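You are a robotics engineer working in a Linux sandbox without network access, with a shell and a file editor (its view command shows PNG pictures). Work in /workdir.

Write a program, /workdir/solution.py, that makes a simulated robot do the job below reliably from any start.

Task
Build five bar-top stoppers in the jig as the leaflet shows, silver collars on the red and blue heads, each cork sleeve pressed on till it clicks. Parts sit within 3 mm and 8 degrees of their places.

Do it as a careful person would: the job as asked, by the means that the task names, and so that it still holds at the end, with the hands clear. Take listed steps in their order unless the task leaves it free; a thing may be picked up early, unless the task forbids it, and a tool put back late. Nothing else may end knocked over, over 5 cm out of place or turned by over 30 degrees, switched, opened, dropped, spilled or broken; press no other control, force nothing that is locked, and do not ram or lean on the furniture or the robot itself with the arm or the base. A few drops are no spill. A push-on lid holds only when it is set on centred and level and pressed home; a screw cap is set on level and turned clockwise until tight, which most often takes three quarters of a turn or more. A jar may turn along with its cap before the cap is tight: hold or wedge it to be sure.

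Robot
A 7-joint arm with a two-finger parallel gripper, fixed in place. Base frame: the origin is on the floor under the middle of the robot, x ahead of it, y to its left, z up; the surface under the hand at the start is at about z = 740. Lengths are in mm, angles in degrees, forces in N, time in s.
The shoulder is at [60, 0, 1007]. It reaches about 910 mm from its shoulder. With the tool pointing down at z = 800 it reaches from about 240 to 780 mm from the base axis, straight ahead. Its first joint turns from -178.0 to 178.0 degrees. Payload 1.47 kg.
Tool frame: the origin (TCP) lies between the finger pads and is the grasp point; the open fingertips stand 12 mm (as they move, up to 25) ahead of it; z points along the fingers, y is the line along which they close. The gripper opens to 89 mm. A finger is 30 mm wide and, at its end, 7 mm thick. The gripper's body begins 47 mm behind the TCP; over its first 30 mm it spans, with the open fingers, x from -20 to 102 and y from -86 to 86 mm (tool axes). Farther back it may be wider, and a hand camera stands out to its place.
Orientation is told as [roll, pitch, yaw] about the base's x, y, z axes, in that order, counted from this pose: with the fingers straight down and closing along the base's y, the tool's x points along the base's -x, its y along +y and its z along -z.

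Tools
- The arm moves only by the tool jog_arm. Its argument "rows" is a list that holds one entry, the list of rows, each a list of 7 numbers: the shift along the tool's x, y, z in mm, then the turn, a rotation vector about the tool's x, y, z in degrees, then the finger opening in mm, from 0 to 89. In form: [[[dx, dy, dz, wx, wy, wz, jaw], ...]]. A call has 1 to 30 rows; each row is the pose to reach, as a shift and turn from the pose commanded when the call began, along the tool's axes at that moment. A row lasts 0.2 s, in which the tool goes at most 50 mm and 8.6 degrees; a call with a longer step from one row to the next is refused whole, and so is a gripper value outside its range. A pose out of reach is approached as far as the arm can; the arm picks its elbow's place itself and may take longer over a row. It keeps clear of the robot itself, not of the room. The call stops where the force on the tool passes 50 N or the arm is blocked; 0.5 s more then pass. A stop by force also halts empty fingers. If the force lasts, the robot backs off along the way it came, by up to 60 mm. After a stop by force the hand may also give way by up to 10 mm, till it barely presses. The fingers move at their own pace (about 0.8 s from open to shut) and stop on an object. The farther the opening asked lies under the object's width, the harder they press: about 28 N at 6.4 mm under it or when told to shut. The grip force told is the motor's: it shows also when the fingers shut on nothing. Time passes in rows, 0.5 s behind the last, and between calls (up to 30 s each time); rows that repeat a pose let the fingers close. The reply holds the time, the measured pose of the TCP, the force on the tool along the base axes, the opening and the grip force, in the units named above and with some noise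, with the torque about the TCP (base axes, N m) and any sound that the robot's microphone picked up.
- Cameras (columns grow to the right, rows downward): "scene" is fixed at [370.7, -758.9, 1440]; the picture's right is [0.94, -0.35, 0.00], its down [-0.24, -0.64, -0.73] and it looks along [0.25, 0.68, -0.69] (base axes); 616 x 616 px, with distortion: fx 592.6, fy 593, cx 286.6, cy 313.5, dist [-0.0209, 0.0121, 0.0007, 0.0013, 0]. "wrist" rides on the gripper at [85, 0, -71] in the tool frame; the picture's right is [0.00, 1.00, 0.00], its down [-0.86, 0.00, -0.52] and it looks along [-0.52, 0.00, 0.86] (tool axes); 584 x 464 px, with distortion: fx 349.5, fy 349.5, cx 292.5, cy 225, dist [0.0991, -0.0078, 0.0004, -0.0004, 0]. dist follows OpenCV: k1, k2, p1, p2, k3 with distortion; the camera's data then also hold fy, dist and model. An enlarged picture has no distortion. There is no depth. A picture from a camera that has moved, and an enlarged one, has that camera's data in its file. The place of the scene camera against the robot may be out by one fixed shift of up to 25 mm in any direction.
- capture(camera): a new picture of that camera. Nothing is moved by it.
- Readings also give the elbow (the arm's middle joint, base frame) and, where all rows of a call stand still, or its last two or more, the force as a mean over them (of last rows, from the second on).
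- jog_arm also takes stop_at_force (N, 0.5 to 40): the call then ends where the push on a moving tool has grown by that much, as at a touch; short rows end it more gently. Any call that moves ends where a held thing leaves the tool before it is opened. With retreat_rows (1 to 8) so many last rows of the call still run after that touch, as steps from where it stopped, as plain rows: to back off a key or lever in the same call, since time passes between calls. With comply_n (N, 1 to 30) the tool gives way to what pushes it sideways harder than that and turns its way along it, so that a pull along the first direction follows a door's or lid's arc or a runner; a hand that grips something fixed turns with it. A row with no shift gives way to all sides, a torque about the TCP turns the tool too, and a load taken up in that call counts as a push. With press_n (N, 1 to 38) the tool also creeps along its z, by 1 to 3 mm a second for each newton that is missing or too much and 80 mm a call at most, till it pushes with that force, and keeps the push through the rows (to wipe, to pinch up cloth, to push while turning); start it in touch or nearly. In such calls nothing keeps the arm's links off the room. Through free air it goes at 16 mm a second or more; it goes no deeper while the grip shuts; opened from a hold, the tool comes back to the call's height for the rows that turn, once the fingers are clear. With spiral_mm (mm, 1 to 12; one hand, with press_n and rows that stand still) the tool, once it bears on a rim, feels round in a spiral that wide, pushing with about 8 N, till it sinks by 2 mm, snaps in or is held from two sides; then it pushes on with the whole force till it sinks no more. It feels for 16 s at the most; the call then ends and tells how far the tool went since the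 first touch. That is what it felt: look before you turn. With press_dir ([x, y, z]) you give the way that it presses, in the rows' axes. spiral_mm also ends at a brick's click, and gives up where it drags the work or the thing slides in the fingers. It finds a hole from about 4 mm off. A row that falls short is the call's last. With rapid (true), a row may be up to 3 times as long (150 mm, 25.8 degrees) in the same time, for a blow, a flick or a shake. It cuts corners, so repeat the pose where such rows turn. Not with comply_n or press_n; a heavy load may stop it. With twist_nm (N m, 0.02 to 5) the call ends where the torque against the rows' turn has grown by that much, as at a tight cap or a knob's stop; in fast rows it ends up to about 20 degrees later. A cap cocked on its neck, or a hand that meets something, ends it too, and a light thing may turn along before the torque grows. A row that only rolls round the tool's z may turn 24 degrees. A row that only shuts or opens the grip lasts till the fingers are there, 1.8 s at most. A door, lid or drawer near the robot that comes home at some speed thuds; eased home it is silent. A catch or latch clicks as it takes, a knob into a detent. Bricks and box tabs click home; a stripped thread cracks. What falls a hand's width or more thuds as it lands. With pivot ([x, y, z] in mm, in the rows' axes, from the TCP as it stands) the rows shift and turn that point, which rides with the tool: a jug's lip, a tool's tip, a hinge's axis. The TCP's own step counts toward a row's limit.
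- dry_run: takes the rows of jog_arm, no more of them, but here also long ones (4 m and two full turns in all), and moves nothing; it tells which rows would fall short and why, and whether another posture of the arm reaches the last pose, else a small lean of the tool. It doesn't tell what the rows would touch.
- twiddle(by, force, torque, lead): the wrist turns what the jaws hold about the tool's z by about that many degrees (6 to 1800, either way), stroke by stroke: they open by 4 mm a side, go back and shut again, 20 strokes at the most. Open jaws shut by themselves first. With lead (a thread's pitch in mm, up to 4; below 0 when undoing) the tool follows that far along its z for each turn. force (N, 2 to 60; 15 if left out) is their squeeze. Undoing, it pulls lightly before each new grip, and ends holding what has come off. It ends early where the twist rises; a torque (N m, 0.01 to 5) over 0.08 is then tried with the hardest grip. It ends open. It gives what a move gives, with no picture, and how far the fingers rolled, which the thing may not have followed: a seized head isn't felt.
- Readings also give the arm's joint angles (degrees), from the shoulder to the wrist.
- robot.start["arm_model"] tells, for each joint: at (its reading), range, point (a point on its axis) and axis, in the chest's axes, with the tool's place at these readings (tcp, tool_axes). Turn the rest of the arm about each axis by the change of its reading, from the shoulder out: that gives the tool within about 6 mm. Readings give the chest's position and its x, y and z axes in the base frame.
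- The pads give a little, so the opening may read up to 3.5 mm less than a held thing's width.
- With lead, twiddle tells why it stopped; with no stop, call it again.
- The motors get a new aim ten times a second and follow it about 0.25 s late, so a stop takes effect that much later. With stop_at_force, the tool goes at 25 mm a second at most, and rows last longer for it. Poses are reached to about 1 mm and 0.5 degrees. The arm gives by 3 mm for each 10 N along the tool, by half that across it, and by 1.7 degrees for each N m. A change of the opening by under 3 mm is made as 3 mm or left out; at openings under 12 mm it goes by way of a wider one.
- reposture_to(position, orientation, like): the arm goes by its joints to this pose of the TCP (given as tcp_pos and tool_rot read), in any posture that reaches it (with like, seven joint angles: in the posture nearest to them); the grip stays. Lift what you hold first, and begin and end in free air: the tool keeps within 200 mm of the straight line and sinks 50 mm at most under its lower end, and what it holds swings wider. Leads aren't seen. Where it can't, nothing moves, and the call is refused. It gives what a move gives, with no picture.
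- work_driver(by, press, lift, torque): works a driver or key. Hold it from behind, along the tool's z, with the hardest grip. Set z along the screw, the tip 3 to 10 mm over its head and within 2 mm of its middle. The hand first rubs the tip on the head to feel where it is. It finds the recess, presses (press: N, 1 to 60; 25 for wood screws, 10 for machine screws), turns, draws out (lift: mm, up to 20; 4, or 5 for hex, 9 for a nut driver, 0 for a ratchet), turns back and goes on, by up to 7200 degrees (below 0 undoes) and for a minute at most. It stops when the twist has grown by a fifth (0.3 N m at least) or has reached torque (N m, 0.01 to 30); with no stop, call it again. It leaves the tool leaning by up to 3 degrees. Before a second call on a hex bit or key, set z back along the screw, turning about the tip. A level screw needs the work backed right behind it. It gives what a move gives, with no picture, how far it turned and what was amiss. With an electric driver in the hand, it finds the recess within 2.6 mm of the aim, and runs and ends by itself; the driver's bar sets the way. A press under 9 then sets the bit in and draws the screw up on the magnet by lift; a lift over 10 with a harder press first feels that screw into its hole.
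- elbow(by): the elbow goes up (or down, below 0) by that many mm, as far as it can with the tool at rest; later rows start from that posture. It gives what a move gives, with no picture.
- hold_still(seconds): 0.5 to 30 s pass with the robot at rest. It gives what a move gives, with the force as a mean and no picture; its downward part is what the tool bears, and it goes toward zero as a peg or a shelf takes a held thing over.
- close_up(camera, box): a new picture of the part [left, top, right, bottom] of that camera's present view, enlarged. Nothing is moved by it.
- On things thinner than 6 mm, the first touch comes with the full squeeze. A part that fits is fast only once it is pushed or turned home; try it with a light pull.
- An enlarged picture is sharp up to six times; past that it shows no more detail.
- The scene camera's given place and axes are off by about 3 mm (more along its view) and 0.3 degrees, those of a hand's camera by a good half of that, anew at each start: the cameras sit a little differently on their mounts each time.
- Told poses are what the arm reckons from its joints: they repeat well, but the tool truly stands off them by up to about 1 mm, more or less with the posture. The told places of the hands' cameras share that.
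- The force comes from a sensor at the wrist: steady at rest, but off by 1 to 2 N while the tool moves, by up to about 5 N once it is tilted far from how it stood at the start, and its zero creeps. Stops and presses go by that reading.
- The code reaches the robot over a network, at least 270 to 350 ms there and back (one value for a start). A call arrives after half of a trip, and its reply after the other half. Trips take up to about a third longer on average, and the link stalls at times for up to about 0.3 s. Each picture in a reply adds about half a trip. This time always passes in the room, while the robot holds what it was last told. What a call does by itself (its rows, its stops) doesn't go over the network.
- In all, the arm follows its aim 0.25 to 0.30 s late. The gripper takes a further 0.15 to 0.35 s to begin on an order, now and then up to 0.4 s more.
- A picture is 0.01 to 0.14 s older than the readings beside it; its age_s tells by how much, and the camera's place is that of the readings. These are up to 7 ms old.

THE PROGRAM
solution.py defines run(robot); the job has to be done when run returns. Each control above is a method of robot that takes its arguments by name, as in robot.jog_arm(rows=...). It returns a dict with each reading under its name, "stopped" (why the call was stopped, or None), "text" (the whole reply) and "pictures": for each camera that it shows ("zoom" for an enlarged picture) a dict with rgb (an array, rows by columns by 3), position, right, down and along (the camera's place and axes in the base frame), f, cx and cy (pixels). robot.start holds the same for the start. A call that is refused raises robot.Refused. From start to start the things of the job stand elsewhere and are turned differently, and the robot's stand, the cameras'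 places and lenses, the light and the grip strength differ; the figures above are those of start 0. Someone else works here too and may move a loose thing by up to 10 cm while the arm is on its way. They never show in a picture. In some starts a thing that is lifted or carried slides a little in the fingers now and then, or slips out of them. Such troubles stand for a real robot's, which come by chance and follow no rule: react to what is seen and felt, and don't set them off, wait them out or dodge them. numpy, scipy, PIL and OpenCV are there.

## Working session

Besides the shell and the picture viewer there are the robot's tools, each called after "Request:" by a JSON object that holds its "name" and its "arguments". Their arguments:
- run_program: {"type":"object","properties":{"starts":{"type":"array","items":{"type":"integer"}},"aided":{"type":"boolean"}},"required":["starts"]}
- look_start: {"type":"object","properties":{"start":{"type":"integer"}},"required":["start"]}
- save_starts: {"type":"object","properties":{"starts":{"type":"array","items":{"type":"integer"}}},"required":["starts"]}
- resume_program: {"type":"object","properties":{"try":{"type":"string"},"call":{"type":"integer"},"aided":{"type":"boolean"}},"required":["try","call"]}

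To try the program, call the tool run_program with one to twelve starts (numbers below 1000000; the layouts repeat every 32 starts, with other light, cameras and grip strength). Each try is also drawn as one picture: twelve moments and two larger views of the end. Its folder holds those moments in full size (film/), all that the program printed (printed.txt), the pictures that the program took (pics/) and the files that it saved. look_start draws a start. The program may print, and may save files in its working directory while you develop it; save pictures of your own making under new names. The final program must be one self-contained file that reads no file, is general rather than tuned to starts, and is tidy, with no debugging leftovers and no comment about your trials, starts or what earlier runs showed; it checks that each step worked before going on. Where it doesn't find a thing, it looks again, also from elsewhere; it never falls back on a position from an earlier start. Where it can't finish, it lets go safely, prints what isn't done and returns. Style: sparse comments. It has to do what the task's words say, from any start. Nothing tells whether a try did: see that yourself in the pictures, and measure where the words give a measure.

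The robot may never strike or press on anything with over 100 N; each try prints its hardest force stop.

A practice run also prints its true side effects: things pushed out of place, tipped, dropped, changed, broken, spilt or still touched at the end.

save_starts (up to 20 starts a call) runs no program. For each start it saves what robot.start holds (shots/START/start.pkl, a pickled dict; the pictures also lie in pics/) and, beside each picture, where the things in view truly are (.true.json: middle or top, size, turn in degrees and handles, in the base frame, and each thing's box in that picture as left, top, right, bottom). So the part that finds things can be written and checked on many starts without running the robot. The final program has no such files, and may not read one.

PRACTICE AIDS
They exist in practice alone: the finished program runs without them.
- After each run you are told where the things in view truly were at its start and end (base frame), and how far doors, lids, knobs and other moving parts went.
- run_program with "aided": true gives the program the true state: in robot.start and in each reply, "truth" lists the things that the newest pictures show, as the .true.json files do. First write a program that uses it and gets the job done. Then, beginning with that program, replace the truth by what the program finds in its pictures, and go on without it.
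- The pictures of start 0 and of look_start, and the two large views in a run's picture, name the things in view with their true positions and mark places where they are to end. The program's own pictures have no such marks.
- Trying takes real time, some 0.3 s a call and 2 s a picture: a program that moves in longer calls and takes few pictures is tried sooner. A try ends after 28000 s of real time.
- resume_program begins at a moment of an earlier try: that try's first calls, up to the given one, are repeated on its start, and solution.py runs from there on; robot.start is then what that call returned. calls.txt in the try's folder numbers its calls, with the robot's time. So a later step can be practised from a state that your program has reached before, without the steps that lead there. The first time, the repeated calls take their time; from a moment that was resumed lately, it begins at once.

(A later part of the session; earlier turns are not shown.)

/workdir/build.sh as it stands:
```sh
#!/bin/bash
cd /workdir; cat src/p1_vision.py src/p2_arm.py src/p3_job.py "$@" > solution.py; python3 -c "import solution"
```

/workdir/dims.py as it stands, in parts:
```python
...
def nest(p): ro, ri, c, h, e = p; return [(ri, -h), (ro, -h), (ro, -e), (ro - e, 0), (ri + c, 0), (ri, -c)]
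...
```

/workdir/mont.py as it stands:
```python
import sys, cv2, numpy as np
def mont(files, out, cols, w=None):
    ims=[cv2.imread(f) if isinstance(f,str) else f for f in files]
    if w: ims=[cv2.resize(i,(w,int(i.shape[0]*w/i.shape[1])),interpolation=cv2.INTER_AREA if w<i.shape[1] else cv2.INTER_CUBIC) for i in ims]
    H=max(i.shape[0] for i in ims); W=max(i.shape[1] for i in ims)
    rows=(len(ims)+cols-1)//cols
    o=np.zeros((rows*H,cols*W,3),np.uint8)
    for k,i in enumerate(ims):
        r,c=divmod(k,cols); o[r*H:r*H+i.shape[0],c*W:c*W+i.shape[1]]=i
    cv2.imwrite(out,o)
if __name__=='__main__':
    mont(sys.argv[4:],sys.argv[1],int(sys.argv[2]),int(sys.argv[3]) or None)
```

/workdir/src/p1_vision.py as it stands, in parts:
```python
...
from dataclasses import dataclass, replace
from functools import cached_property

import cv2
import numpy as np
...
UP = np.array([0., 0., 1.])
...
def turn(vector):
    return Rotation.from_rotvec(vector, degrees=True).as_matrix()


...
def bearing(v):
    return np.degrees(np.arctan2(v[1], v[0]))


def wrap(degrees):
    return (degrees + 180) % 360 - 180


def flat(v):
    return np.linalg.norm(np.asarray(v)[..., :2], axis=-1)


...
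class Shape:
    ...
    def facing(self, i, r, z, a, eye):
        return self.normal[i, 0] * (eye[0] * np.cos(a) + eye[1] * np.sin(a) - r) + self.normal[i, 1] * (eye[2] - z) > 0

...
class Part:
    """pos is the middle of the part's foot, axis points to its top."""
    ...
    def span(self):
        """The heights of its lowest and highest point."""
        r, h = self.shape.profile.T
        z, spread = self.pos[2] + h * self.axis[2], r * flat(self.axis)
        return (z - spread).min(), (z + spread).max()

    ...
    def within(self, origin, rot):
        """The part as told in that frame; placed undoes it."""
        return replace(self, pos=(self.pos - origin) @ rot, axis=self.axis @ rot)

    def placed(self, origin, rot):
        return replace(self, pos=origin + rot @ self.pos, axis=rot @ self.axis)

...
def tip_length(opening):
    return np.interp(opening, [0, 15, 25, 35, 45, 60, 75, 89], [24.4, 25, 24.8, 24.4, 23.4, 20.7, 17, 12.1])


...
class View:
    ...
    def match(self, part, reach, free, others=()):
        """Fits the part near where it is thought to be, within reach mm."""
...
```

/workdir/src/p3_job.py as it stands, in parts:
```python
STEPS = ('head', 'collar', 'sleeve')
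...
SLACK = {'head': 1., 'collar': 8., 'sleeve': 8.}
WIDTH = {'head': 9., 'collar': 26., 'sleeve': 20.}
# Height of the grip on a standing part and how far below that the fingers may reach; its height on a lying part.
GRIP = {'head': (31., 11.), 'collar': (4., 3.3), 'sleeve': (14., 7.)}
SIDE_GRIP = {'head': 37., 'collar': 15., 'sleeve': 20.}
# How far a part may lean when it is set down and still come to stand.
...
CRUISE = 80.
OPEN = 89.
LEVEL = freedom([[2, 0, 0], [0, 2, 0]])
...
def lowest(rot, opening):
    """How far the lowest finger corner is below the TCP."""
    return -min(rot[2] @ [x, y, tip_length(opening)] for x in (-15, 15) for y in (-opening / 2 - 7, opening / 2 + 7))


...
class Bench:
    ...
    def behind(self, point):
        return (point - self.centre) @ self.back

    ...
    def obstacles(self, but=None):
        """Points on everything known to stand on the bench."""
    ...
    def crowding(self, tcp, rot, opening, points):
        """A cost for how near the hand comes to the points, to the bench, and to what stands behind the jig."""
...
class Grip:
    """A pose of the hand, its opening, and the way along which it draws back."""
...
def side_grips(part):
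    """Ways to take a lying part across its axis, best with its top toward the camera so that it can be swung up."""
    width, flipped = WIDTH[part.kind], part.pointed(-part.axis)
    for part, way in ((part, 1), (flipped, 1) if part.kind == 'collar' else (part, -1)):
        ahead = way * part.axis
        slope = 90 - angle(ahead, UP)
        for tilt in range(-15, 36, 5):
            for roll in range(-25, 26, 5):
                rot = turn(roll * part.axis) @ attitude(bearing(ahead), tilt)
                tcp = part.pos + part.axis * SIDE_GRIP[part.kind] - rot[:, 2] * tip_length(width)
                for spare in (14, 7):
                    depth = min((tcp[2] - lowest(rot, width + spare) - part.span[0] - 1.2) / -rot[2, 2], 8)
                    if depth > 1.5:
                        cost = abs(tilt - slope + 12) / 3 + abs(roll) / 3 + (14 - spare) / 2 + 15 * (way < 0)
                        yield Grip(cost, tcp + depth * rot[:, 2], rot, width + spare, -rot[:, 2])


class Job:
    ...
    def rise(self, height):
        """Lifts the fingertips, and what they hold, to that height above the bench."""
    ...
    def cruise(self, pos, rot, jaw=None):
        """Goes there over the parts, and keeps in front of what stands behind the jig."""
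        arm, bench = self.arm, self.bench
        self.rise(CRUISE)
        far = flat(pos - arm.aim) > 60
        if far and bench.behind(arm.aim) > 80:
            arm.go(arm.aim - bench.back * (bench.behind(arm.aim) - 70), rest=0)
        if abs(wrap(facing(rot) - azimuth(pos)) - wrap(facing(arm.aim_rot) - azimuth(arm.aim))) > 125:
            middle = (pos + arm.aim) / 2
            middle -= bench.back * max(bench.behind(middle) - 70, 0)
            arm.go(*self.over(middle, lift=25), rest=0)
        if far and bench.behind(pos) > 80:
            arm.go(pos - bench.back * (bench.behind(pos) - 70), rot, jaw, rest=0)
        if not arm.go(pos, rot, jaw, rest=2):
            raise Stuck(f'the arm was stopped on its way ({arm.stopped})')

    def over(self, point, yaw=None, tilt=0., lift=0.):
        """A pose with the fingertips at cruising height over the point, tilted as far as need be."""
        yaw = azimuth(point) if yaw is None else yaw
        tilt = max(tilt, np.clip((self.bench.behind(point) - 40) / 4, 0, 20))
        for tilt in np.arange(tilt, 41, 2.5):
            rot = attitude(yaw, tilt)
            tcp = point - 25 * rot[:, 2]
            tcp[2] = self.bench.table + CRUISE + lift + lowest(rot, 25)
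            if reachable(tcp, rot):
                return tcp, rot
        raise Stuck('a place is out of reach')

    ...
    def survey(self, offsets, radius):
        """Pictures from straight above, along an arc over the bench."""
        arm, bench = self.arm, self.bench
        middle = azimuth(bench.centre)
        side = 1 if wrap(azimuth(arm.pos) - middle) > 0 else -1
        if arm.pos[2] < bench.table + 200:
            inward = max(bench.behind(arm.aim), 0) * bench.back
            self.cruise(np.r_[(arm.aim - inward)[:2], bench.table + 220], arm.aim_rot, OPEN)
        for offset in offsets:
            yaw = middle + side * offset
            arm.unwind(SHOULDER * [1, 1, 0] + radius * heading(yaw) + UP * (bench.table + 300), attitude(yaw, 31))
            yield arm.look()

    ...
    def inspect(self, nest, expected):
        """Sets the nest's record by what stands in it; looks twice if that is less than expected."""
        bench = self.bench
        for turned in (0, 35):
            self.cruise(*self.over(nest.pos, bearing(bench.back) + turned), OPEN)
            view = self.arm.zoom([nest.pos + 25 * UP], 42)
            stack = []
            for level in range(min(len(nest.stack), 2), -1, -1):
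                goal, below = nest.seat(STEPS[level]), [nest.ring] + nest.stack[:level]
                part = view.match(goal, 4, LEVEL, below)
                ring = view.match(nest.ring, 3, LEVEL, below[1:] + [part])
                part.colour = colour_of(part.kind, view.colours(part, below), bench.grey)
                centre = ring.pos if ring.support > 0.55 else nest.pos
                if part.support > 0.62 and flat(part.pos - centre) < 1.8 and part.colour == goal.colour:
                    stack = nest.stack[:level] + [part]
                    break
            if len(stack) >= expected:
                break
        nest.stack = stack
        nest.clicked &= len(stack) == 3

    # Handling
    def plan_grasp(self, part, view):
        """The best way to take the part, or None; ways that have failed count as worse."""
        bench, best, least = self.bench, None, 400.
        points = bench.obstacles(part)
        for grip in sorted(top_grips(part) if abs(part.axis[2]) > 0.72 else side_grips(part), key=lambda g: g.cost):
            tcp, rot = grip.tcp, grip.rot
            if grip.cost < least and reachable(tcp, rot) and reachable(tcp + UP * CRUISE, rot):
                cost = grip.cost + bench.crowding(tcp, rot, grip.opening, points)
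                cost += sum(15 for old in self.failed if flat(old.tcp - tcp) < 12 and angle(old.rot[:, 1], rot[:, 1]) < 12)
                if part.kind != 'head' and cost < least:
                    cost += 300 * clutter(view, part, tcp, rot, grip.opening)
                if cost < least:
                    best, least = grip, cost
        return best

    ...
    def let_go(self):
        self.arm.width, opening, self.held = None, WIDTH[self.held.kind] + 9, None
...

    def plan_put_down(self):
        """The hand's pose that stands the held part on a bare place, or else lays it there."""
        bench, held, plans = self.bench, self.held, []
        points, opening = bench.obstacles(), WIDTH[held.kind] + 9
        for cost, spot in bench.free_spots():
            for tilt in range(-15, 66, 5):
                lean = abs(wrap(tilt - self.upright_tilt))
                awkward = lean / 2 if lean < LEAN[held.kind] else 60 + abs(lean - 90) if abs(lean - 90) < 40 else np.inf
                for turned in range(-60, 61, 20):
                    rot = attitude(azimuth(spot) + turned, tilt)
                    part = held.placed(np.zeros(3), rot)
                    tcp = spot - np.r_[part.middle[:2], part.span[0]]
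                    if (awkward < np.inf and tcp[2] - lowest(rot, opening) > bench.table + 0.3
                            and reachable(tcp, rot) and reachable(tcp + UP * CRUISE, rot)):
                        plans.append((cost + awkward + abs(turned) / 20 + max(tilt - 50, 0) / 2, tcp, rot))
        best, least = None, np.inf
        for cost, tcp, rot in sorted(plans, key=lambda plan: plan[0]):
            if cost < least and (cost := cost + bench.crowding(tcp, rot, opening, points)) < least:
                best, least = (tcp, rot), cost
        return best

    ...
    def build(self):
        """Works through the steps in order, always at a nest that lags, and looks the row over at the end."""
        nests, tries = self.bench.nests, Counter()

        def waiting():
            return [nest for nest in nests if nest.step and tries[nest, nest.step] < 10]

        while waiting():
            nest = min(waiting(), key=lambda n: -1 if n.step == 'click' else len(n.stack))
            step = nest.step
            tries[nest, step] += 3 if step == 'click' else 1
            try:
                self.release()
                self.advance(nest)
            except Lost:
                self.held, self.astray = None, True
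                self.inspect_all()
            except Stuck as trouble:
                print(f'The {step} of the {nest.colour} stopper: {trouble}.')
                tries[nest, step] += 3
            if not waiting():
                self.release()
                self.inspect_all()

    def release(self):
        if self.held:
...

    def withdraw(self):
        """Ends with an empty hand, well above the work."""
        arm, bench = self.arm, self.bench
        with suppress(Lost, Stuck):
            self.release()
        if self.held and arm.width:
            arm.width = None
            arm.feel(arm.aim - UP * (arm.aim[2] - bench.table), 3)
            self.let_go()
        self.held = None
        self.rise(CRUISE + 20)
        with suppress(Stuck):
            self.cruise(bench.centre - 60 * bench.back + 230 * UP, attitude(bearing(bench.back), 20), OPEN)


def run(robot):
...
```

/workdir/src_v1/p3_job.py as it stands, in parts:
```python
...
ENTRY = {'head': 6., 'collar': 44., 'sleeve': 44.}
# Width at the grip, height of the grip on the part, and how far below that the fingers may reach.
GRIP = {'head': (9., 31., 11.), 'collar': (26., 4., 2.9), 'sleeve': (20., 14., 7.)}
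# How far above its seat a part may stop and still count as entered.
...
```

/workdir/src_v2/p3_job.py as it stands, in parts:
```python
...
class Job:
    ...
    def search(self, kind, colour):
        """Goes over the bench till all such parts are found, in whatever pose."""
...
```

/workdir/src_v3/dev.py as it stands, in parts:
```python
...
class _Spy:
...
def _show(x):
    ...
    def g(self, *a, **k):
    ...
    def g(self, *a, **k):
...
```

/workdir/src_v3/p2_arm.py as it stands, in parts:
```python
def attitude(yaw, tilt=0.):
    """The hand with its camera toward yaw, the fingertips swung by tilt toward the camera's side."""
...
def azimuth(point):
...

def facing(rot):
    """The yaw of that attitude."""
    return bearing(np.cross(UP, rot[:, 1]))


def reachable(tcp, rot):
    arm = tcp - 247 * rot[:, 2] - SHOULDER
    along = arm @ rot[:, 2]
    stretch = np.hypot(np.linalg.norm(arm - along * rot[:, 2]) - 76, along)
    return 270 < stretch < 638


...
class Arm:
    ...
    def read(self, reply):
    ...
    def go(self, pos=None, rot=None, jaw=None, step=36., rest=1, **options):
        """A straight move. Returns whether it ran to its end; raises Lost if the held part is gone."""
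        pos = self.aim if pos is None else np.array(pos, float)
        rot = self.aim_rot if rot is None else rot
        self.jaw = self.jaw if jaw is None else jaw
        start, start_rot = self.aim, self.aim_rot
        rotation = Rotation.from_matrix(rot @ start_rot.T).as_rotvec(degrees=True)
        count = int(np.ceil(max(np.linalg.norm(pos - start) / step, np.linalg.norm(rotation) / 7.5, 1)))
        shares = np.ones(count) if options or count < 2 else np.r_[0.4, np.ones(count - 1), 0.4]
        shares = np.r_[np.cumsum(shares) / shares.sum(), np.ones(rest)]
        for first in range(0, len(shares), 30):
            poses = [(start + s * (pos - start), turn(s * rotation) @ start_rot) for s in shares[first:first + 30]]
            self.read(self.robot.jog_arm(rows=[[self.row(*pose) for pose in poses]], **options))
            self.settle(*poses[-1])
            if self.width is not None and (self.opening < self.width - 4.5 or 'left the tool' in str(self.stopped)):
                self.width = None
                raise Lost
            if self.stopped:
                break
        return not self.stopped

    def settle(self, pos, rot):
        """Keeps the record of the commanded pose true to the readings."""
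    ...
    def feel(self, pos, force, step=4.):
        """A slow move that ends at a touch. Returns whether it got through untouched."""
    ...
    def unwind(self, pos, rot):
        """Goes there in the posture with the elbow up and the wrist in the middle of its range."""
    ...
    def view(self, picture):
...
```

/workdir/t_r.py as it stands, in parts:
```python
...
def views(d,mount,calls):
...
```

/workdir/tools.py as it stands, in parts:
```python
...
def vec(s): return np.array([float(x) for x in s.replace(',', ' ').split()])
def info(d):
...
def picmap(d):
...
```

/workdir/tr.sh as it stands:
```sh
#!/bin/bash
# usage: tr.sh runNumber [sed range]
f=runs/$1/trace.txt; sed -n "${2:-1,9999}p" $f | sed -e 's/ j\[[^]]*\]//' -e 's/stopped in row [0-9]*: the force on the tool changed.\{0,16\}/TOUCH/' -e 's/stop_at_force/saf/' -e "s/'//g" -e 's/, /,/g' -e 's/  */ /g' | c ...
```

```bash
cd /workdir && tail -14 runs/019_start64/trace.txt | grep -v "^fit_held" | sed -e 's/ j\[[^]]*\]//' | cut -c1-200; for s in 69 78; do python3 anom.py 019_start$s 2>&1 | sed -e 's/ -> *None//g' -e 's/resolve/res/g' -e 's/sleeve/sl/g' -e 's/insert nest/ins/g' -e 's/put_down )/pd/g' -e 's/ [0-9]*s;/;/g' -e 's/False/F/g' -e 's/  */ /g' | cut -c1-1500; done
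```

```text
plan_put_down () -> ([ 516.12 -228.79  789.35], <yaw -27 tilt 50.0>)
  [191] t433.8 jog_  p[483.4, -17.0, 855.5] r[-3.5, -8.3, 44.6] F[0.0, -0.1, -0.1] o9.1 g27.6  {'out of reach, approached as far as the arm can': 'row 7 (row 7: joint 7 at its end (1 is at the shoulde
  [192] t434.9 jog_  p[483.1, -16.6, 855.4] r[-3.5, -8.3, 44.6] F[-0.3, 0.0, 0.0] o9.1 g27.7  {'out of reach, approached as far as the arm can': 'row 1 (row 1: joint 7 at its end (1 is at the shoulder
  [193] t435.9 jog_  p[483.1, -16.6, 855.3] r[-3.4, -8.3, 44.6] F[-0.3, 0.0, -0.2] o9.1 g28.1  {'out of reach, approached as far as the arm can': 'row 1 (row 1: joint 7 at its end (1 is at the shoulde
  [194] t437.2 jog_ {'stop_at_force': 3} p[483.3, -18.2, 854.4] r[-3.4, -8.2, 44.6] F[0.2, 0.0, -0.2] o9.1 g27.6  {'out of reach, approached as far as the arm can': 'row 2 (row 2: joint 7 at its end (
put_down () !! Refused('row 1 steps farther than a row can; nothing moved')
  [195] close_up true head [496.0, -7.0, 839.0] tilt 88
plan_put_down () -> ([ 516.09 -228.78  789.34], <yaw -27 tilt 50.0>)
  [196] t439.7 jog_  p[483.2, -18.0, 854.5] r[-3.4, -8.3, 44.6] F[0.4, -0.1, 0.2] o9.1 g28.0  {'out of reach, approached as far as the arm can': 'row 2 (row 2: joint 7 at its end (1 is at the shoulder
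  [197] t440.8 jog_  p[483.2, -18.0, 854.5] r[-3.4, -8.3, 44.6] F[0.1, -0.3, -0.2] o9.1 g28.1  {'out of reach, approached as far as the arm can': 'row 1 (row 1: joint 7 at its end (1 is at the shoulde
  [198] t441.9 jog_  p[483.2, -18.0, 854.5] r[-3.4, -8.3, 44.6] F[0.2, -0.1, 0.0] o9.1 g27.6  {'out of reach, approached as far as the arm can': 'row 1 (row 1: joint 7 at its end (1 is at the shoulder
  [199] t443.1 jog_ {'stop_at_force': 3} p[483.1, -20.7, 853.4] r[-2.9, -8.2, 44.0] F[0.4, 0.1, 0.2] o9.1 g27.7  {'out of reach, approached as far as the arm can': 'row 2 (row 2: joint 7 at its end (1
put_down () !! Refused('row 1 steps farther than a row can; nothing moved')
019_start69 grip 25 spirals 10 snaps 0 repos 10 | @107 DROP 'green', 'head') f1.0 ; @117 stack green 1 of 0 F; @155 resight collar; @155 slide collar [-0.2 0. -1. ] -1deg; @201 resight collar; @201 slide collar [-0.4 -0. -1.4] -7deg; @240 DROP 'black', 'sl') f1.0 ; @261 suspects 1; @268 res sl ax[ 0.99 -0.1 0.02] s0.92>; @275 grasp sl cork F; @283 res sl ax[ 1. -0.1 0.02] s0.90>; @285 grasp sl cork F; @293 res sl ax[ 0.99 -0.1 0.02] s0.91>; @300 grasp sl cork F; @308 res sl ax[ 0.99 -0.11 0. ] s0.88>; @315 grasp sl cork F; @323 res sl ax[ 0.99 -0.11 0.02] s0.89>; @330 grasp sl cork F; @338 res sl ax[ 0.99 -0.1 0.02] s0.87>; @340 grasp sl cork F; @348 res sl ax[ 1. -0.1 0. ] s0.90>; @356 grasp sl cork F; @365 res sl ax[ 0.99 -0.1 0.02] s0.90>; @372 grasp sl cork F; @380 res sl ax[ 0.99 -0.11 0.02] s0.90>; @388 grasp sl cork F; @397 res sl ax[ 0.99 -0.1 0.03] s0.87>; @405 grasp sl cork F; @414 res sl ax[ 0.99 -0.1 0.01] s0.91>; @417 grasp sl cork F; @426 res sl ax[ 0.99 -0.11 -0. ] s0.90>; @433 grasp sl cork F; @441 res sl ax[ 0.99 -0.1 0. ] s0.91>; @448 grasp sl cork F; @456 res sl ax[ 0.99 -0.11 0.01] s0.90>;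 @458 grasp sl cork F; @466 res sl ax[ 0.99 -0.1 0.02] s0.90>; @474 grasp sl cork F; @483 res sl ax[ 1. -0.1 0.01] s0.89>; @491 grasp sl cork F; @500 res sl ax[ 0.99 -0.1 0.03] s0.88>; @507 grasp sl cork F; @515 res sl ax[ 0.99 -0.1 0.02] s0.89>; @523 grasp sl cork F; @532 res sl ax[ 0.99 -0.11 0.02] s0.87>; @540 grasp sl cork F; @549 res sl ax[ 0.99 -0.1 0.02] s0.91>; @5
019_start78 grip 28 spirals 16 snaps 4 repos 86 | @89 DROP 'blue', 'head') f1.0 T; @110 suspects 1; @117 res head ax[-0.91 -0.01 -0.42] s0.88>; @125 ins blue F; @134 pd; @138 stack blue 0 of 1 F; @145 res head ax[0.95 0.32 0. ] s0.90>; @152 ins blue F; @160 pd; @164 stack blue 0 of 1 F; @245 resight collar; @245 slide collar [-1.4 0. -0.6] -10deg; @265 heard thud; @265 DROP 'white', 'collar') f1.0 T; @318 DROP 'blue', 'collar') f0.6 T; @392 DROP 'black', 'sl') f1.0 ; @413 suspects 1; @420 res sl ax[-0.06 -0.09 0.99] s0.93>; @445 push_top sl cork None; @456 push_top sl cork None; @471 DROP 'red', 'sl') f0.9 ; @492 suspects 2; @499 res sl ax[-0.87 -0.5 0.04] s0.84>; @507 ins red F; @515 pd; @519 stack red 2 of 3 F; @567 stack white 0 of 3 F; @578 suspects 0; @590 suspects 1; @597 res head None; @610 suspects 0; @610 locate head, white, Stuck('no white head was foun; @620 suspects 0; @632 suspects 1; @639 res head None; @652 suspects 1; @659 res head None; @659 locate head, white, Stuck('no white head was foun; @670 suspects 0; @682 suspects 0; @694 suspects 1; @701 res head None; @701 locate head, white, Stuck('no white head was foun; @736 push_top sl cork None; @752 DROP 'green', 'sl') f0.6 T; @774 suspects 1; @781 res sl ax[0. 0. 1.] s0.94>; @813 push_top sl cork None | The head of the white stopper: no white head was found where the fingers can take it.
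The head of the white stopper: no white head was found where the fingers can take it.
The head of the white stoppe
```

```bash
cd /workdir && show() { n=$(grep -n "\[$2\]" runs/019_start$1/trace.txt | head -1| cut -d: -f1); ./tr.sh 019_start$1 "$n,$((n+$3))" $4 | grep -v "^fit_held\|^inspect\|^sight"; }; grep -a "^plan_grasp\|^held\|jog_" runs/019_start64/trace.txt | tail -21 | head -14 | sed -e 's/F\[[^]]*\] //' -e 's/, /,/g' | cut -c1-125; echo; show 78 556 24 150; echo; grep -a "^plan_grasp" runs/019_start69/trace.txt | tail -50 | head -4 | cut -c60-160; show 69 272 4 150
```

```text
  [174] t395.4 jog_  p[494.0,9.2,844.8] r[0.0,0.0,-178.5] o88.8 g0.0 j[18,4,-16,134,2,42,-2]  
  [175] t398.5 jog_  p[492.1,12.7,862.1] r[-0.1,8.0,126.3] o88.8 g0.0 j[20,-1,-16,138,-11,39,66]  
  [177] t403.5 jog_  p[492.7,6.5,861.5] r[0.0,8.0,-123.7] o88.8 g0.0 j[19,-1,-21,138,10,39,-66]  
  [179] t407.0 jog_  p[491.0,9.5,861.8] r[-0.1,7.9,-178.8] o88.8 g0.0 j[18,-3,-16,142,-1,33,1]  
plan_grasp (<head green [516.82  15.89 756.22] ax[-1.   -0.02  0.01] s0.84>,view) -> <grip 0.5 [476.92  14.95 773.1 ] <yaw -1
  [181] t411.9 jog_  p[480.5,11.8,870.0] r[0.1,0.0,-178.2] o88.8 g0.1 j[18,-1,-16,136,-1,46,0]  
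  [182] t418.2 jog_  p[470.8,15.2,846.9] r[0.2,-10.2,1.2] o23.2 g0.1 j[31,-6,-29,148,-6,27,-175]  
  [183] t420.9 jog_ {'stop_at_force': 4} p[470.2,15.1,808.9] r[0.2,-10.2,1.2] o23.2 g0.0 j[102,-5,-102,150,-13,20,-170]  
  [185] t422.5 jog_  p[471.6,15.2,810.0] r[0.2,-10.2,1.2] o23.2 g0.1 j[102,-5,-102,149,-13,20,-169]  
  [186] t425.6 jog_ {'stop_at_force': 3.5} p[478.2,15.3,771.2] r[0.2,-10.3,1.2] o23.2 g0.0 j[126,-16,-130,146,-40,17,-149]  
  [187] t427.6 jog_  p[477.8,15.1,771.1] r[0.0,-10.1,1.2] o9.1 g27.5 j[126,-16,-130,146,-40,17,-149]  
held <head green [-36.82   0.14  21.17] ax[ 0.98  0.01 -0.18] s0.93>
  [189] t430.5 jog_  p[478.3,15.3,851.0] r[0.0,-10.0,1.2] o9.1 g27.9 j[76,-16,-75,145,-29,32,-158]  
  [191] t433.8 jog_  p[483.4,-17.0,855.5] r[-3.5,-8.3,44.6] o9.1 g27.6 j[95,-102,-72,136,-90,102,-175]  {'out of reach,approa

 [556] t1263.4 jog_ {saf: 4} p[586.4,71.0,831.5] r[0.1,0.0,-179.6] F[0.2,0.0,1.3] o19.6 g28.0 stopped in row 8: TOUCH 
 [557] t1266.8 jog_ {press_n: 9.4,spiral_mm: 2.5} p[586.4,71.1,816.6] r[0.2,0.0,-179.7] F[0.0,0.0,2.5] o19.6 g27.9 stopped in row 10: it sank and bear
 [558] t1269.6 jog_ {press_n: 9.4,comply_n: 2} p[586.5,70.9,816.1] r[0.1,0.2,-179.7] F[-1.3,-0.7,9.3] o19.6 g28.0 {mean force: [-1.59,-0.65,8.58]}
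 [559] t1272.4 jog_ {press_n: 16.4,comply_n: 2} p[586.7,70.2,815.9] r[0.0,0.7,-179.7] F[-0.7,0.1,15.7] o19.6 g27.9 {mean force: [-1.96,-0.73,15.22]}
 [560] t1275.3 jog_ {press_n: 9.4,comply_n: 1.5} p[585.7,70.8,816.0] r[0.2,0.8,-179.7] F[1.0,0.1,9.4] o19.6 g27.2 {mean force: [0.94,0.28,10.13]}
 [561] t1278.1 jog_ {press_n: 3.4,comply_n: 1.5} p[585.2,70.5,816.2] r[0.3,0.6,-179.7] F[1.5,0.3,3.9] o19.6 g27.5 {mean force: [2.13,0.56,4.3]}
insert (<nest white [585.82 71.11 756.71]>) -> True
 [562] t1279.7 jog_ p[583.5,70.5,814.7] r[0.3,0.6,-179.7] F[0.6,-0.1,1.1] o28.7 g0.2 
 [563] t1281.4 jog_ p[583.5,70.3,847.6] r[0.3,0.6,-179.7] F[0.8,0.2,1.0] o28.7 g0.2 
 [564] t1283.3 jog_ p[585.9,71.1,847.2] r[0.1,-0.1,-179.7] F[0.4,0.0,1.2] o88.7 g0.1 
 [565] close_up true sleeve [585.0,70.0,794.0] tilt 0
 match@565 <sleeve cork [584.3 70.75 782.71] ax[0. 0. 1.] s0.95> d[-1.63 -0.18 0. ]
 match@565 <collar gold [585.95 70.93 774.71] ax[0. 0. 1.] s0.60> d[0.02 0. 0. ]
 match@565 <head white [585.69 70.92 756.71] ax[0. 0. 1.] s0.55> d[-0.13 -0.19 0. ]
 [566] t1286.7 jog_ p[585.8,71.0,847.4] r[0.0,-0.1,-145.0] F[0.4,-0.1,1.1] o88.7 g0.0 
 [567] close_up true sleeve [585.0,70.0,794.0] tilt 0
 match@567 <sleeve cork [584.28 69.87 782.71] ax[0. 0. 1.] s0.94> d[-1.64 -1.05 0. ]
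 match@567 <collar gold [585.68 70.78 774.71] ax[0. 0. 1.] s0.59> d[-0.24 -0.14 0. ]
 match@567 <head white [585.41 70.74 756.71] ax[0. 0. 1.] s0.54> d[-0.41 -0.38 0. ]
stack white 0 of 3 False
 [568] t1289.8 jog_ p[585.7,71.3,962.9] r[0.0,-0.1,-145.0] F[0.3,-0.1,1.0] o88.7 g0.1 
 [569] t1292.7 repo p[507.8,-328.4,1042.7] r[0.0,31.1,143.6] F[0.8,0.2,0.9] o88.7 g0.1 
 [570] capture 
 [571] t1294.5 repo p[598.5,-135.8,1042.2] r[0.1,31.0,165.7] F[0.5,-0.1,1.0] o88.7 g0.1 

 1.] s0.98>, view) -> <grip 1.3 [ 508.86 -135.26  776.13] <yaw 23 tilt 0.0> 34.0>
.1   0.02] s0.92>, view) -> <grip 7.1 [565.68 204.96 782.91] <yaw -6 tilt -5.0> 27.0>
.1   0.02] s0.90>, view) -> <grip 4.7 [570.87 210.03 787.14] <yaw -6 tilt -14.7> 34.0>
.1   0.02] s0.91>, view) -> <grip 13.8 [563.71 199.13 785.76] <yaw -5 tilt 0.1> 27.0>
 [272] t613.5 jog_ p[567.2,201.8,812.2] r[-5.1,-4.8,174.8] F[0.7,0.1,0.2] o26.5 g0.0 
 [273] t615.0 jog_ {saf: 3.5} p[566.8,203.2,808.1] r[-5.1,-4.8,174.8] F[0.6,0.3,1.2] o26.5 g0.1 stopped in row 3: TOUCH 
 [274] t616.5 jog_ p[566.8,203.1,808.1] r[-5.1,-4.8,174.8] F[0.5,0.2,1.0] o26.5 g0.0 
 [275] t617.9 jog_ p[568.5,201.5,812.4] r[-5.1,-4.8,174.8] F[0.2,0.4,0.2] o26.5 g0.1 
grasp (<sleeve cork [544.34 208.77 764.08] ax[ 0.99 -0.1 0.02] s0.92>,<grip 7.1 [565.68 204.96 782.91] <yaw -6 tilt -5.0> 27.0>) -> False
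```

```bash
cd /workdir && python3 - <<'E'
from tools import *
import subprocess
f=[picmap('runs/019_start69')[c][0] for c in (268,)]+[picmap('runs/019_start78')[c][0] for c in (565,567)]
subprocess.run(['python3','mont.py','o.png','3','330']+f)
E
```

```text
(no output)
```

View /workdir/o.png

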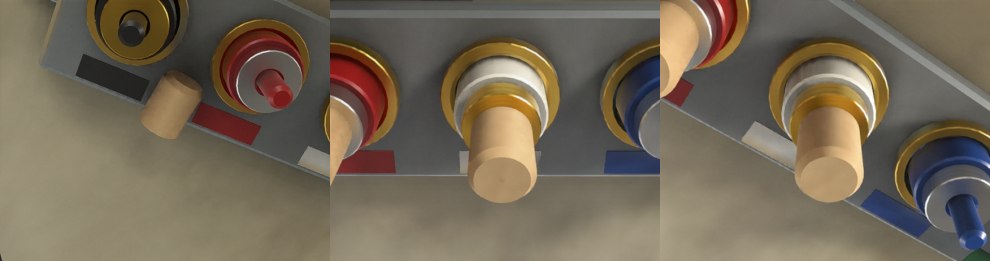

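```bash
cd /workdir && grep -ac "out of reach" runs/01[4-9]*/trace.txt | grep -v ":0"; python3 - <<'E'
def sub(path, a, b):
    s = open(path).read(); assert s.count(a) == 1, (a, s.count(a)); open(path, 'w').write(s.replace(a, b))
A, J = 'src/p2_arm.py', 'src/p3_job.py'
sub(A, '''def facing(rot):
    """The yaw of that attitude."""
    return bearing(np.cross(UP, rot[:, 1]))
''', '''def facing(rot):
    """The yaw of that attitude."""
    return bearing(np.cross(UP, rot[:, 1]))


def twist(tcp, rot):
    """About how far the last joint is turned from its middle."""
    return wrap(facing(rot) - azimuth(tcp))
''')
sub(A, "    return 270 < stretch < 638\n", "    return 270 < stretch < 638 and abs(twist(tcp, rot)) < 145\n")
sub(A, """            self.settle(*poses[-1])
            if self.width""", """            self.settle(*poses[-1])
            if 'press_n' not in options and np.linalg.norm(self.pos - poses[-1][0]) > 12:
                self.stopped = self.stopped or 'it fell short'
            if self.width""")
sub(J, """        if abs(wrap(facing(rot) - azimuth(pos)) - wrap(facing(arm.aim_rot) - azimuth(arm.aim))) > 125:
            middle = (pos + arm.aim) / 2
            middle -= bench.back * max(bench.behind(middle) - 70, 0)
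            arm.go(*self.over(middle, lift=25), rest=0)
""", """        twists = twist(arm.aim, arm.aim_rot), twist(pos, rot)
        if np.ptp(twists) > 100:
            middle = (pos + arm.aim) / 2
            middle -= bench.back * max(bench.behind(middle) - 70, 0)
            arm.go(*self.over(middle, azimuth(middle) + np.mean(twists), lift=25), rest=0)
""")
sub(J, """    def over(self, point,""", """    def retreat(self):
        \"\"\"Draws the hand up, and away from what stands behind the jig.\"\"\"
        arm, bench = self.arm, self.bench
        self.rise(CRUISE)
        if arm.pos[2] < bench.table + 200:
            inward = max(bench.behind(arm.aim), 0) * bench.back
            arm.go(np.r_[(arm.aim - inward)[:2], bench.table + 220], jaw=None if self.held else OPEN)

    def park(self):
        bench = self.bench
        self.retreat()
        self.arm.unwind(bench.centre - 60 * bench.back + 230 * UP, attitude(bearing(bench.back), 20))

    def over(self, point,""")
sub(J, """        if arm.pos[2] < bench.table + 200:
            inward = max(bench.behind(arm.aim), 0) * bench.back
            self.cruise(np.r_[(arm.aim - inward)[:2], bench.table + 220], arm.aim_rot, OPEN)
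        for offset""", """        self.retreat()
        for offset""")
sub(J, """                tries[nest, step] += 3
            if not waiting():""", """                tries[nest, step] += 3
                self.park()
            if not waiting():""")
sub(J, """        with suppress(Lost, Stuck):
            self.release()
        if self.held and arm.width:
            arm.width = None
            arm.feel(arm.aim - UP * (arm.aim[2] - bench.table), 3)
            self.let_go()
        self.held = None
        self.rise(CRUISE + 20)
        with suppress(Stuck):
            self.cruise(bench.centre - 60 * bench.back + 230 * UP, attitude(bearing(bench.back), 20), OPEN)
""", """        with suppress(Lost, Stuck, arm.robot.Refused):
            self.release()
        with suppress(arm.robot.Refused):
            if self.held and arm.width:
                arm.width = None
                arm.feel(arm.aim - UP * (arm.aim[2] - bench.table), 3)
                self.let_go()
            self.held = None
            self.park()
""")
# inspection
sub(J, """                if part.support > 0.62 and flat(part.pos - centre) < 1.8 and part.colour == goal.colour:
""", """                if part.support > 0.62 and flat(part.pos - centre) < PLAY[part.kind] and part.colour == goal.colour:
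""")
sub(J, """        nest.stack = stack
        nest.clicked &= len(stack) == 3
""", """        if stack or view.match(nest.ring, 3, LEVEL).support > 0.8:
            nest.stack = stack
        nest.clicked &= len(nest.stack) == 3
""")
sub(J, """WIDTH = {'head': 9.,""", """# How far off the nest's middle a seated part may seem to be.
PLAY = {'head': 2., 'collar': 2.8, 'sleeve': 3.2}
WIDTH = {'head': 9.,""")
# side grips
sub(J, """the fingers may reach; its height on a lying part.
""", """the fingers may reach.
""")
sub(J, "SIDE_GRIP = {'head': 37., 'collar': 15., 'sleeve': 20.}", "# Where along a lying part it may be gripped, the best place first.\nSIDE_GRIP = {'head': (37., 48.), 'collar': (15.,), 'sleeve': (20., 30., 6., -5.)}")
sub(J, """        for tilt in range(-15, 36, 5):
            for roll in range(-25, 26, 5):
                rot = turn(roll * part.axis) @ attitude(bearing(ahead), tilt)
                tcp = part.pos + part.axis * SIDE_GRIP[part.kind] - rot[:, 2] * tip_length(width)
                for spare in (14, 7):
                    depth = min((tcp[2] - lowest(rot, width + spare) - part.span[0] - 1.2) / -rot[2, 2], 8)
                    if depth > 1.5:
                        cost = abs(tilt - slope + 12) / 3 + abs(roll) / 3 + (14 - spare) / 2 + 15 * (way < 0)
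                        yield Grip(cost, tcp + depth * rot[:, 2], rot, width + spare, -rot[:, 2])
""", """        for tilt, roll in product(range(-15, 36, 5), range(-25, 26, 5)):
            rot = turn(roll * part.axis) @ attitude(bearing(ahead), tilt)
            for (rank, along), spare in product(enumerate(SIDE_GRIP[part.kind]), (14, 7)):
                tcp = part.pos + part.axis * along - rot[:, 2] * tip_length(width)
                depth = min((tcp[2] - lowest(rot, width + spare) - part.span[0] - 1.2) / -rot[2, 2], 8)
                if depth > 1.5:
                    cost = abs(tilt - slope + 12) / 3 + abs(roll) / 3 + (14 - spare) / 2 + 15 * (way < 0) + 12 * rank
                    yield Grip(cost, tcp + depth * rot[:, 2], rot, width + spare, -rot[:, 2])
""")
sub('src/p1_vision.py', "from functools import cached_property\n", "from functools import cached_property\nfrom itertools import product\n")
sub(J, """        bench, best, least = self.bench, None, 400.
        points = bench.obstacles(part)
""", """        failed = [old for old in self.failed if flat(old.tcp - part.middle) < 45]
        bench, best, least = self.bench, None, max(400 - 60 * len(failed), 100)
        points = bench.obstacles(part)
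""")
sub(J, "cost += sum(15 for old in self.failed if flat", "cost += sum(15 for old in failed if flat")
sub(J, """                for turned in range(-60, 61, 20):
                    rot = attitude(azimuth(spot) + turned, tilt)
                    part = held.placed(np.zeros(3), rot)
                    tcp = spot - np.r_[part.middle[:2], part.span[0]]
                    if (awkward < np.inf and tcp[2] - lowest(rot, opening) > bench.table + 0.3
                            and reachable(tcp, rot) and reachable(tcp + UP * CRUISE, rot)):
                        plans.append((cost + awkward + abs(turned) / 20 + max(tilt - 50, 0) / 2, tcp, rot))
""", """                for turned in range(-80, 81, 20):
                    rot = attitude(azimuth(spot) + turned, tilt)
                    part = held.placed(np.zeros(3), rot)
                    tcp = spot - np.r_[part.middle[:2], part.span[0]]
                    # A part that lies with its top toward the robot can't be swung up.
                    inward = max(abs(wrap(bearing(part.axis) - azimuth(spot))) - 110, 0) * (awkward >= 60)
                    if (awkward < np.inf and tcp[2] - lowest(rot, opening) > bench.table + 0.3
                            and reachable(tcp, rot) and reachable(tcp + UP * CRUISE, rot)):
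                        plans.append((cost + awkward + inward + abs(turned) / 20 + max(tilt - 50, 0) / 2, tcp, rot))
""")
E
./build.sh src/dev.py; cat > t_p.py <<'E'
from t_r import *
import types
def job(b):
    j=Job.__new__(Job); j.bench=b; j.failed=[]; return j
b,m=bench('runs/019_start69',268); v=views('runs/019_start69',m,[268])[0]; j=job(b)
p=Part('sleeve',[544.34,208.77,764.08],[0.99,-0.1,0.02],'cork'); b.loose=[p]; g=j.plan_grasp(p,v); print('69',_show(g),b.crowding(g.tcp,g.rot,g.opening,b.obstacles(p)))
j.held=p.within(g.tcp,g.rot); b.loose=[]; r=j.plan_put_down(); print(_show(r),_show(j.held.placed(*r)))
b,m=bench('runs/019_start64',180); v=views('runs/019_start64',m,[180])[0]; j=job(b)
p=Part('head',[516.82,15.89,756.22],[-1,-.02,.01],'green'); b.loose=[p]; g=j.plan_grasp(p,v); print('64',_show(g))
j.held=p.within(g.tcp,g.rot); b.loose=[]; r=j.plan_put_down(); q=j.held.placed(*r); print(_show(r),_show(q)); b.loose=[q]; g=j.plan_grasp(q,v); j.held=q.within(g.tcp,g.rot); print(_show(g),j.upright_tilt)
S={0:[],1:[],2:[],3:[]}; D={k:[] for k in STEPS}
for d in sorted(glob.glob('runs/01[79]_*')):
    try: mount,grey,table=info(d)
    except IndexError: continue
    L=open(d+'/trace.txt').read().split('\n'); last=None; n=0
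    for i,l in enumerate(L):
        if (mm:=re.match(r'  \[(\d+)\] close_up',l)): last=int(mm.group(1))
        if (mm:=re.match(r'inspect \(<nest \w+ \[(.*?)\]>',l)):
            k=int(L[i+1].split()[2]); n+=1; c=vec(mm.group(1))
            if k and (m2:=re.search(r'<(\w+) \w+ \[(.*?)\]',L[i-1])): D[m2.group(1)].append(flat(vec(m2.group(2))-c))
            if k==0 or n%5==0: S[k].append(views(d,mount,[last])[0].match(Part('nest',c),3,LEVEL).support)
for k in S: print('ring',k,len(S[k]),np.percentile(S[k],[0,5,50,100]))
for k in D: print('off',k,len(D[k]),np.percentile(D[k],[50,95,99,100]))
E
python3 t_p.py
```

```text
runs/016_start44/trace.txt:7
runs/018_start78/trace.txt:1
runs/019_start64/trace.txt:8
plan_grasp (<sleeve cork [544.34 208.77 764.08] ax[ 0.99 -0.1   0.02] s0.00>, view) -> <grip 46.3 [533.62 208.02 784.76] <yaw -6 tilt 14.9> 34.0>Traceback (most recent call last):
  File "/workdir/t_p.py", line 6, in <module>
    p=Part('sleeve',[544.34,208.77,764.08],[0.99,-0.1,0.02],'cork'); b.loose=[p]; g=j.plan_grasp(p,v); print('69',_show(g),b.crowding(g.tcp,g.rot,g.opening,b.obstacles(p)))
                                                                                                                  ^^^^^
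NameError: name '_show' is not defined
```

```bash
cd /workdir && sed -i 's/^import types/from solution import _show/' t_p.py && python3 t_p.py | sed -e 's/^plan_grasp.*-> //' | cut -c1-200; grep -ah "out of reach" runs/016_start44/trace.txt runs/018_start78/trace.txt | sed -e 's/F\[[^]]*\] //' -e 's/, /,/g' | cut -c1-260 | head -4
```

```text
<grip 46.3 [533.62 208.02 784.76] <yaw -6 tilt 14.9> 34.0>
69 <grip 46.3 [533.62 208.02 784.76] <yaw -6 tilt 14.9> 34.0> 0
plan_put_down () -> ([449.01 141.08 771.91], <yaw 20 tilt 15.0>)
([449.01 141.08 771.91], <yaw 20 tilt 15.0>) <sleeve cork [458.96 144.69 751.16] ax[0.94 0.34 0.02] s0.00>
<grip 15.8 [484.17  15.24 772.78] <yaw 1 tilt -15.0> 23.0>
64 <grip 15.8 [484.17  15.24 772.78] <yaw 1 tilt -15.0> 23.0>
plan_put_down () -> ([519.32 -69.86 772.62], <yaw -90 tilt -15.0>)
([519.32 -69.86 772.62], <yaw -90 tilt -15.0>) <head green [ 519.36 -102.52  756.07] ax[-0.    1.    0.01] s0.00>
<grip 0.5 [519.32 -62.61 772.94] <yaw 90 tilt -10.0> 23.0>
<grip 0.5 [519.32 -62.61 772.94] <yaw 90 tilt -10.0> 23.0> 79.42717584805725
ring 0 29 [0.69 0.7  0.89 0.94]
ring 1 20 [0.63 0.65 0.69 0.76]
ring 2 27 [0.66 0.68 0.7  0.75]
ring 3 34 [0.62 0.64 0.68 0.7 ]
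off head 113 [0.48 0.95 1.48 2.09]
off collar 136 [0.56 1.09 1.37 1.71]
off sleeve 205 [0.91 1.92 2.14 3.58]
  [641] t1427.1 jog_  p[352.4,-620.1,854.9] r[-3.9,-13.9,-36.0] o20.1 g22.6 j[-112,78,87,80,-83,76,-175]  {'out of reach,approached as far as the arm can': 'row 5 (row 5: joint 7 at its end (1 is at the shoulder); short by 2.0 mm and 4.0 degrees)'}
  [642] t1428.4 jog_  p[351.5,-619.2,854.3] r[-3.9,-13.8,-35.6] o20.1 g21.9 j[-112,83,92,80,-88,80,-175]  {'out of reach,approached as far as the arm can': 'row 1 (row 1: joint 7 at its end (1 is at the shoulder); short by 5.0 mm and 3.0 degrees)'}
  [643] t1429.5 jog_  p[349.0,-620.0,854.3] r[-3.8,-13.8,-35.6] o20.1 g22.2 j[-112,83,92,80,-88,80,-176]  {'out of reach,approached as far as the arm can': 'row 1 (row 1: joint 7 at its end (1 is at the shoulder); short by 4.0 mm and 3.0 degrees)'}
  [649] t1450.6 jog_  p[242.7,-451.8,870.3] r[-5.2,-13.0,-24.2] o44.3 g0.0 j[-148,87,102,127,-86,86,-175]  {'out of reach,approached as far as the arm can': 'row 3 (row 3: joint 7 at its end (1 is at the shoulder); short by 0.0 mm and 7.0 degrees)'}
```

```bash
cd /workdir && rm -rf src_v4 && cp -r src src_v4 && ./build.sh src/dev.py src/drop.py
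```

```text
(no output)
```

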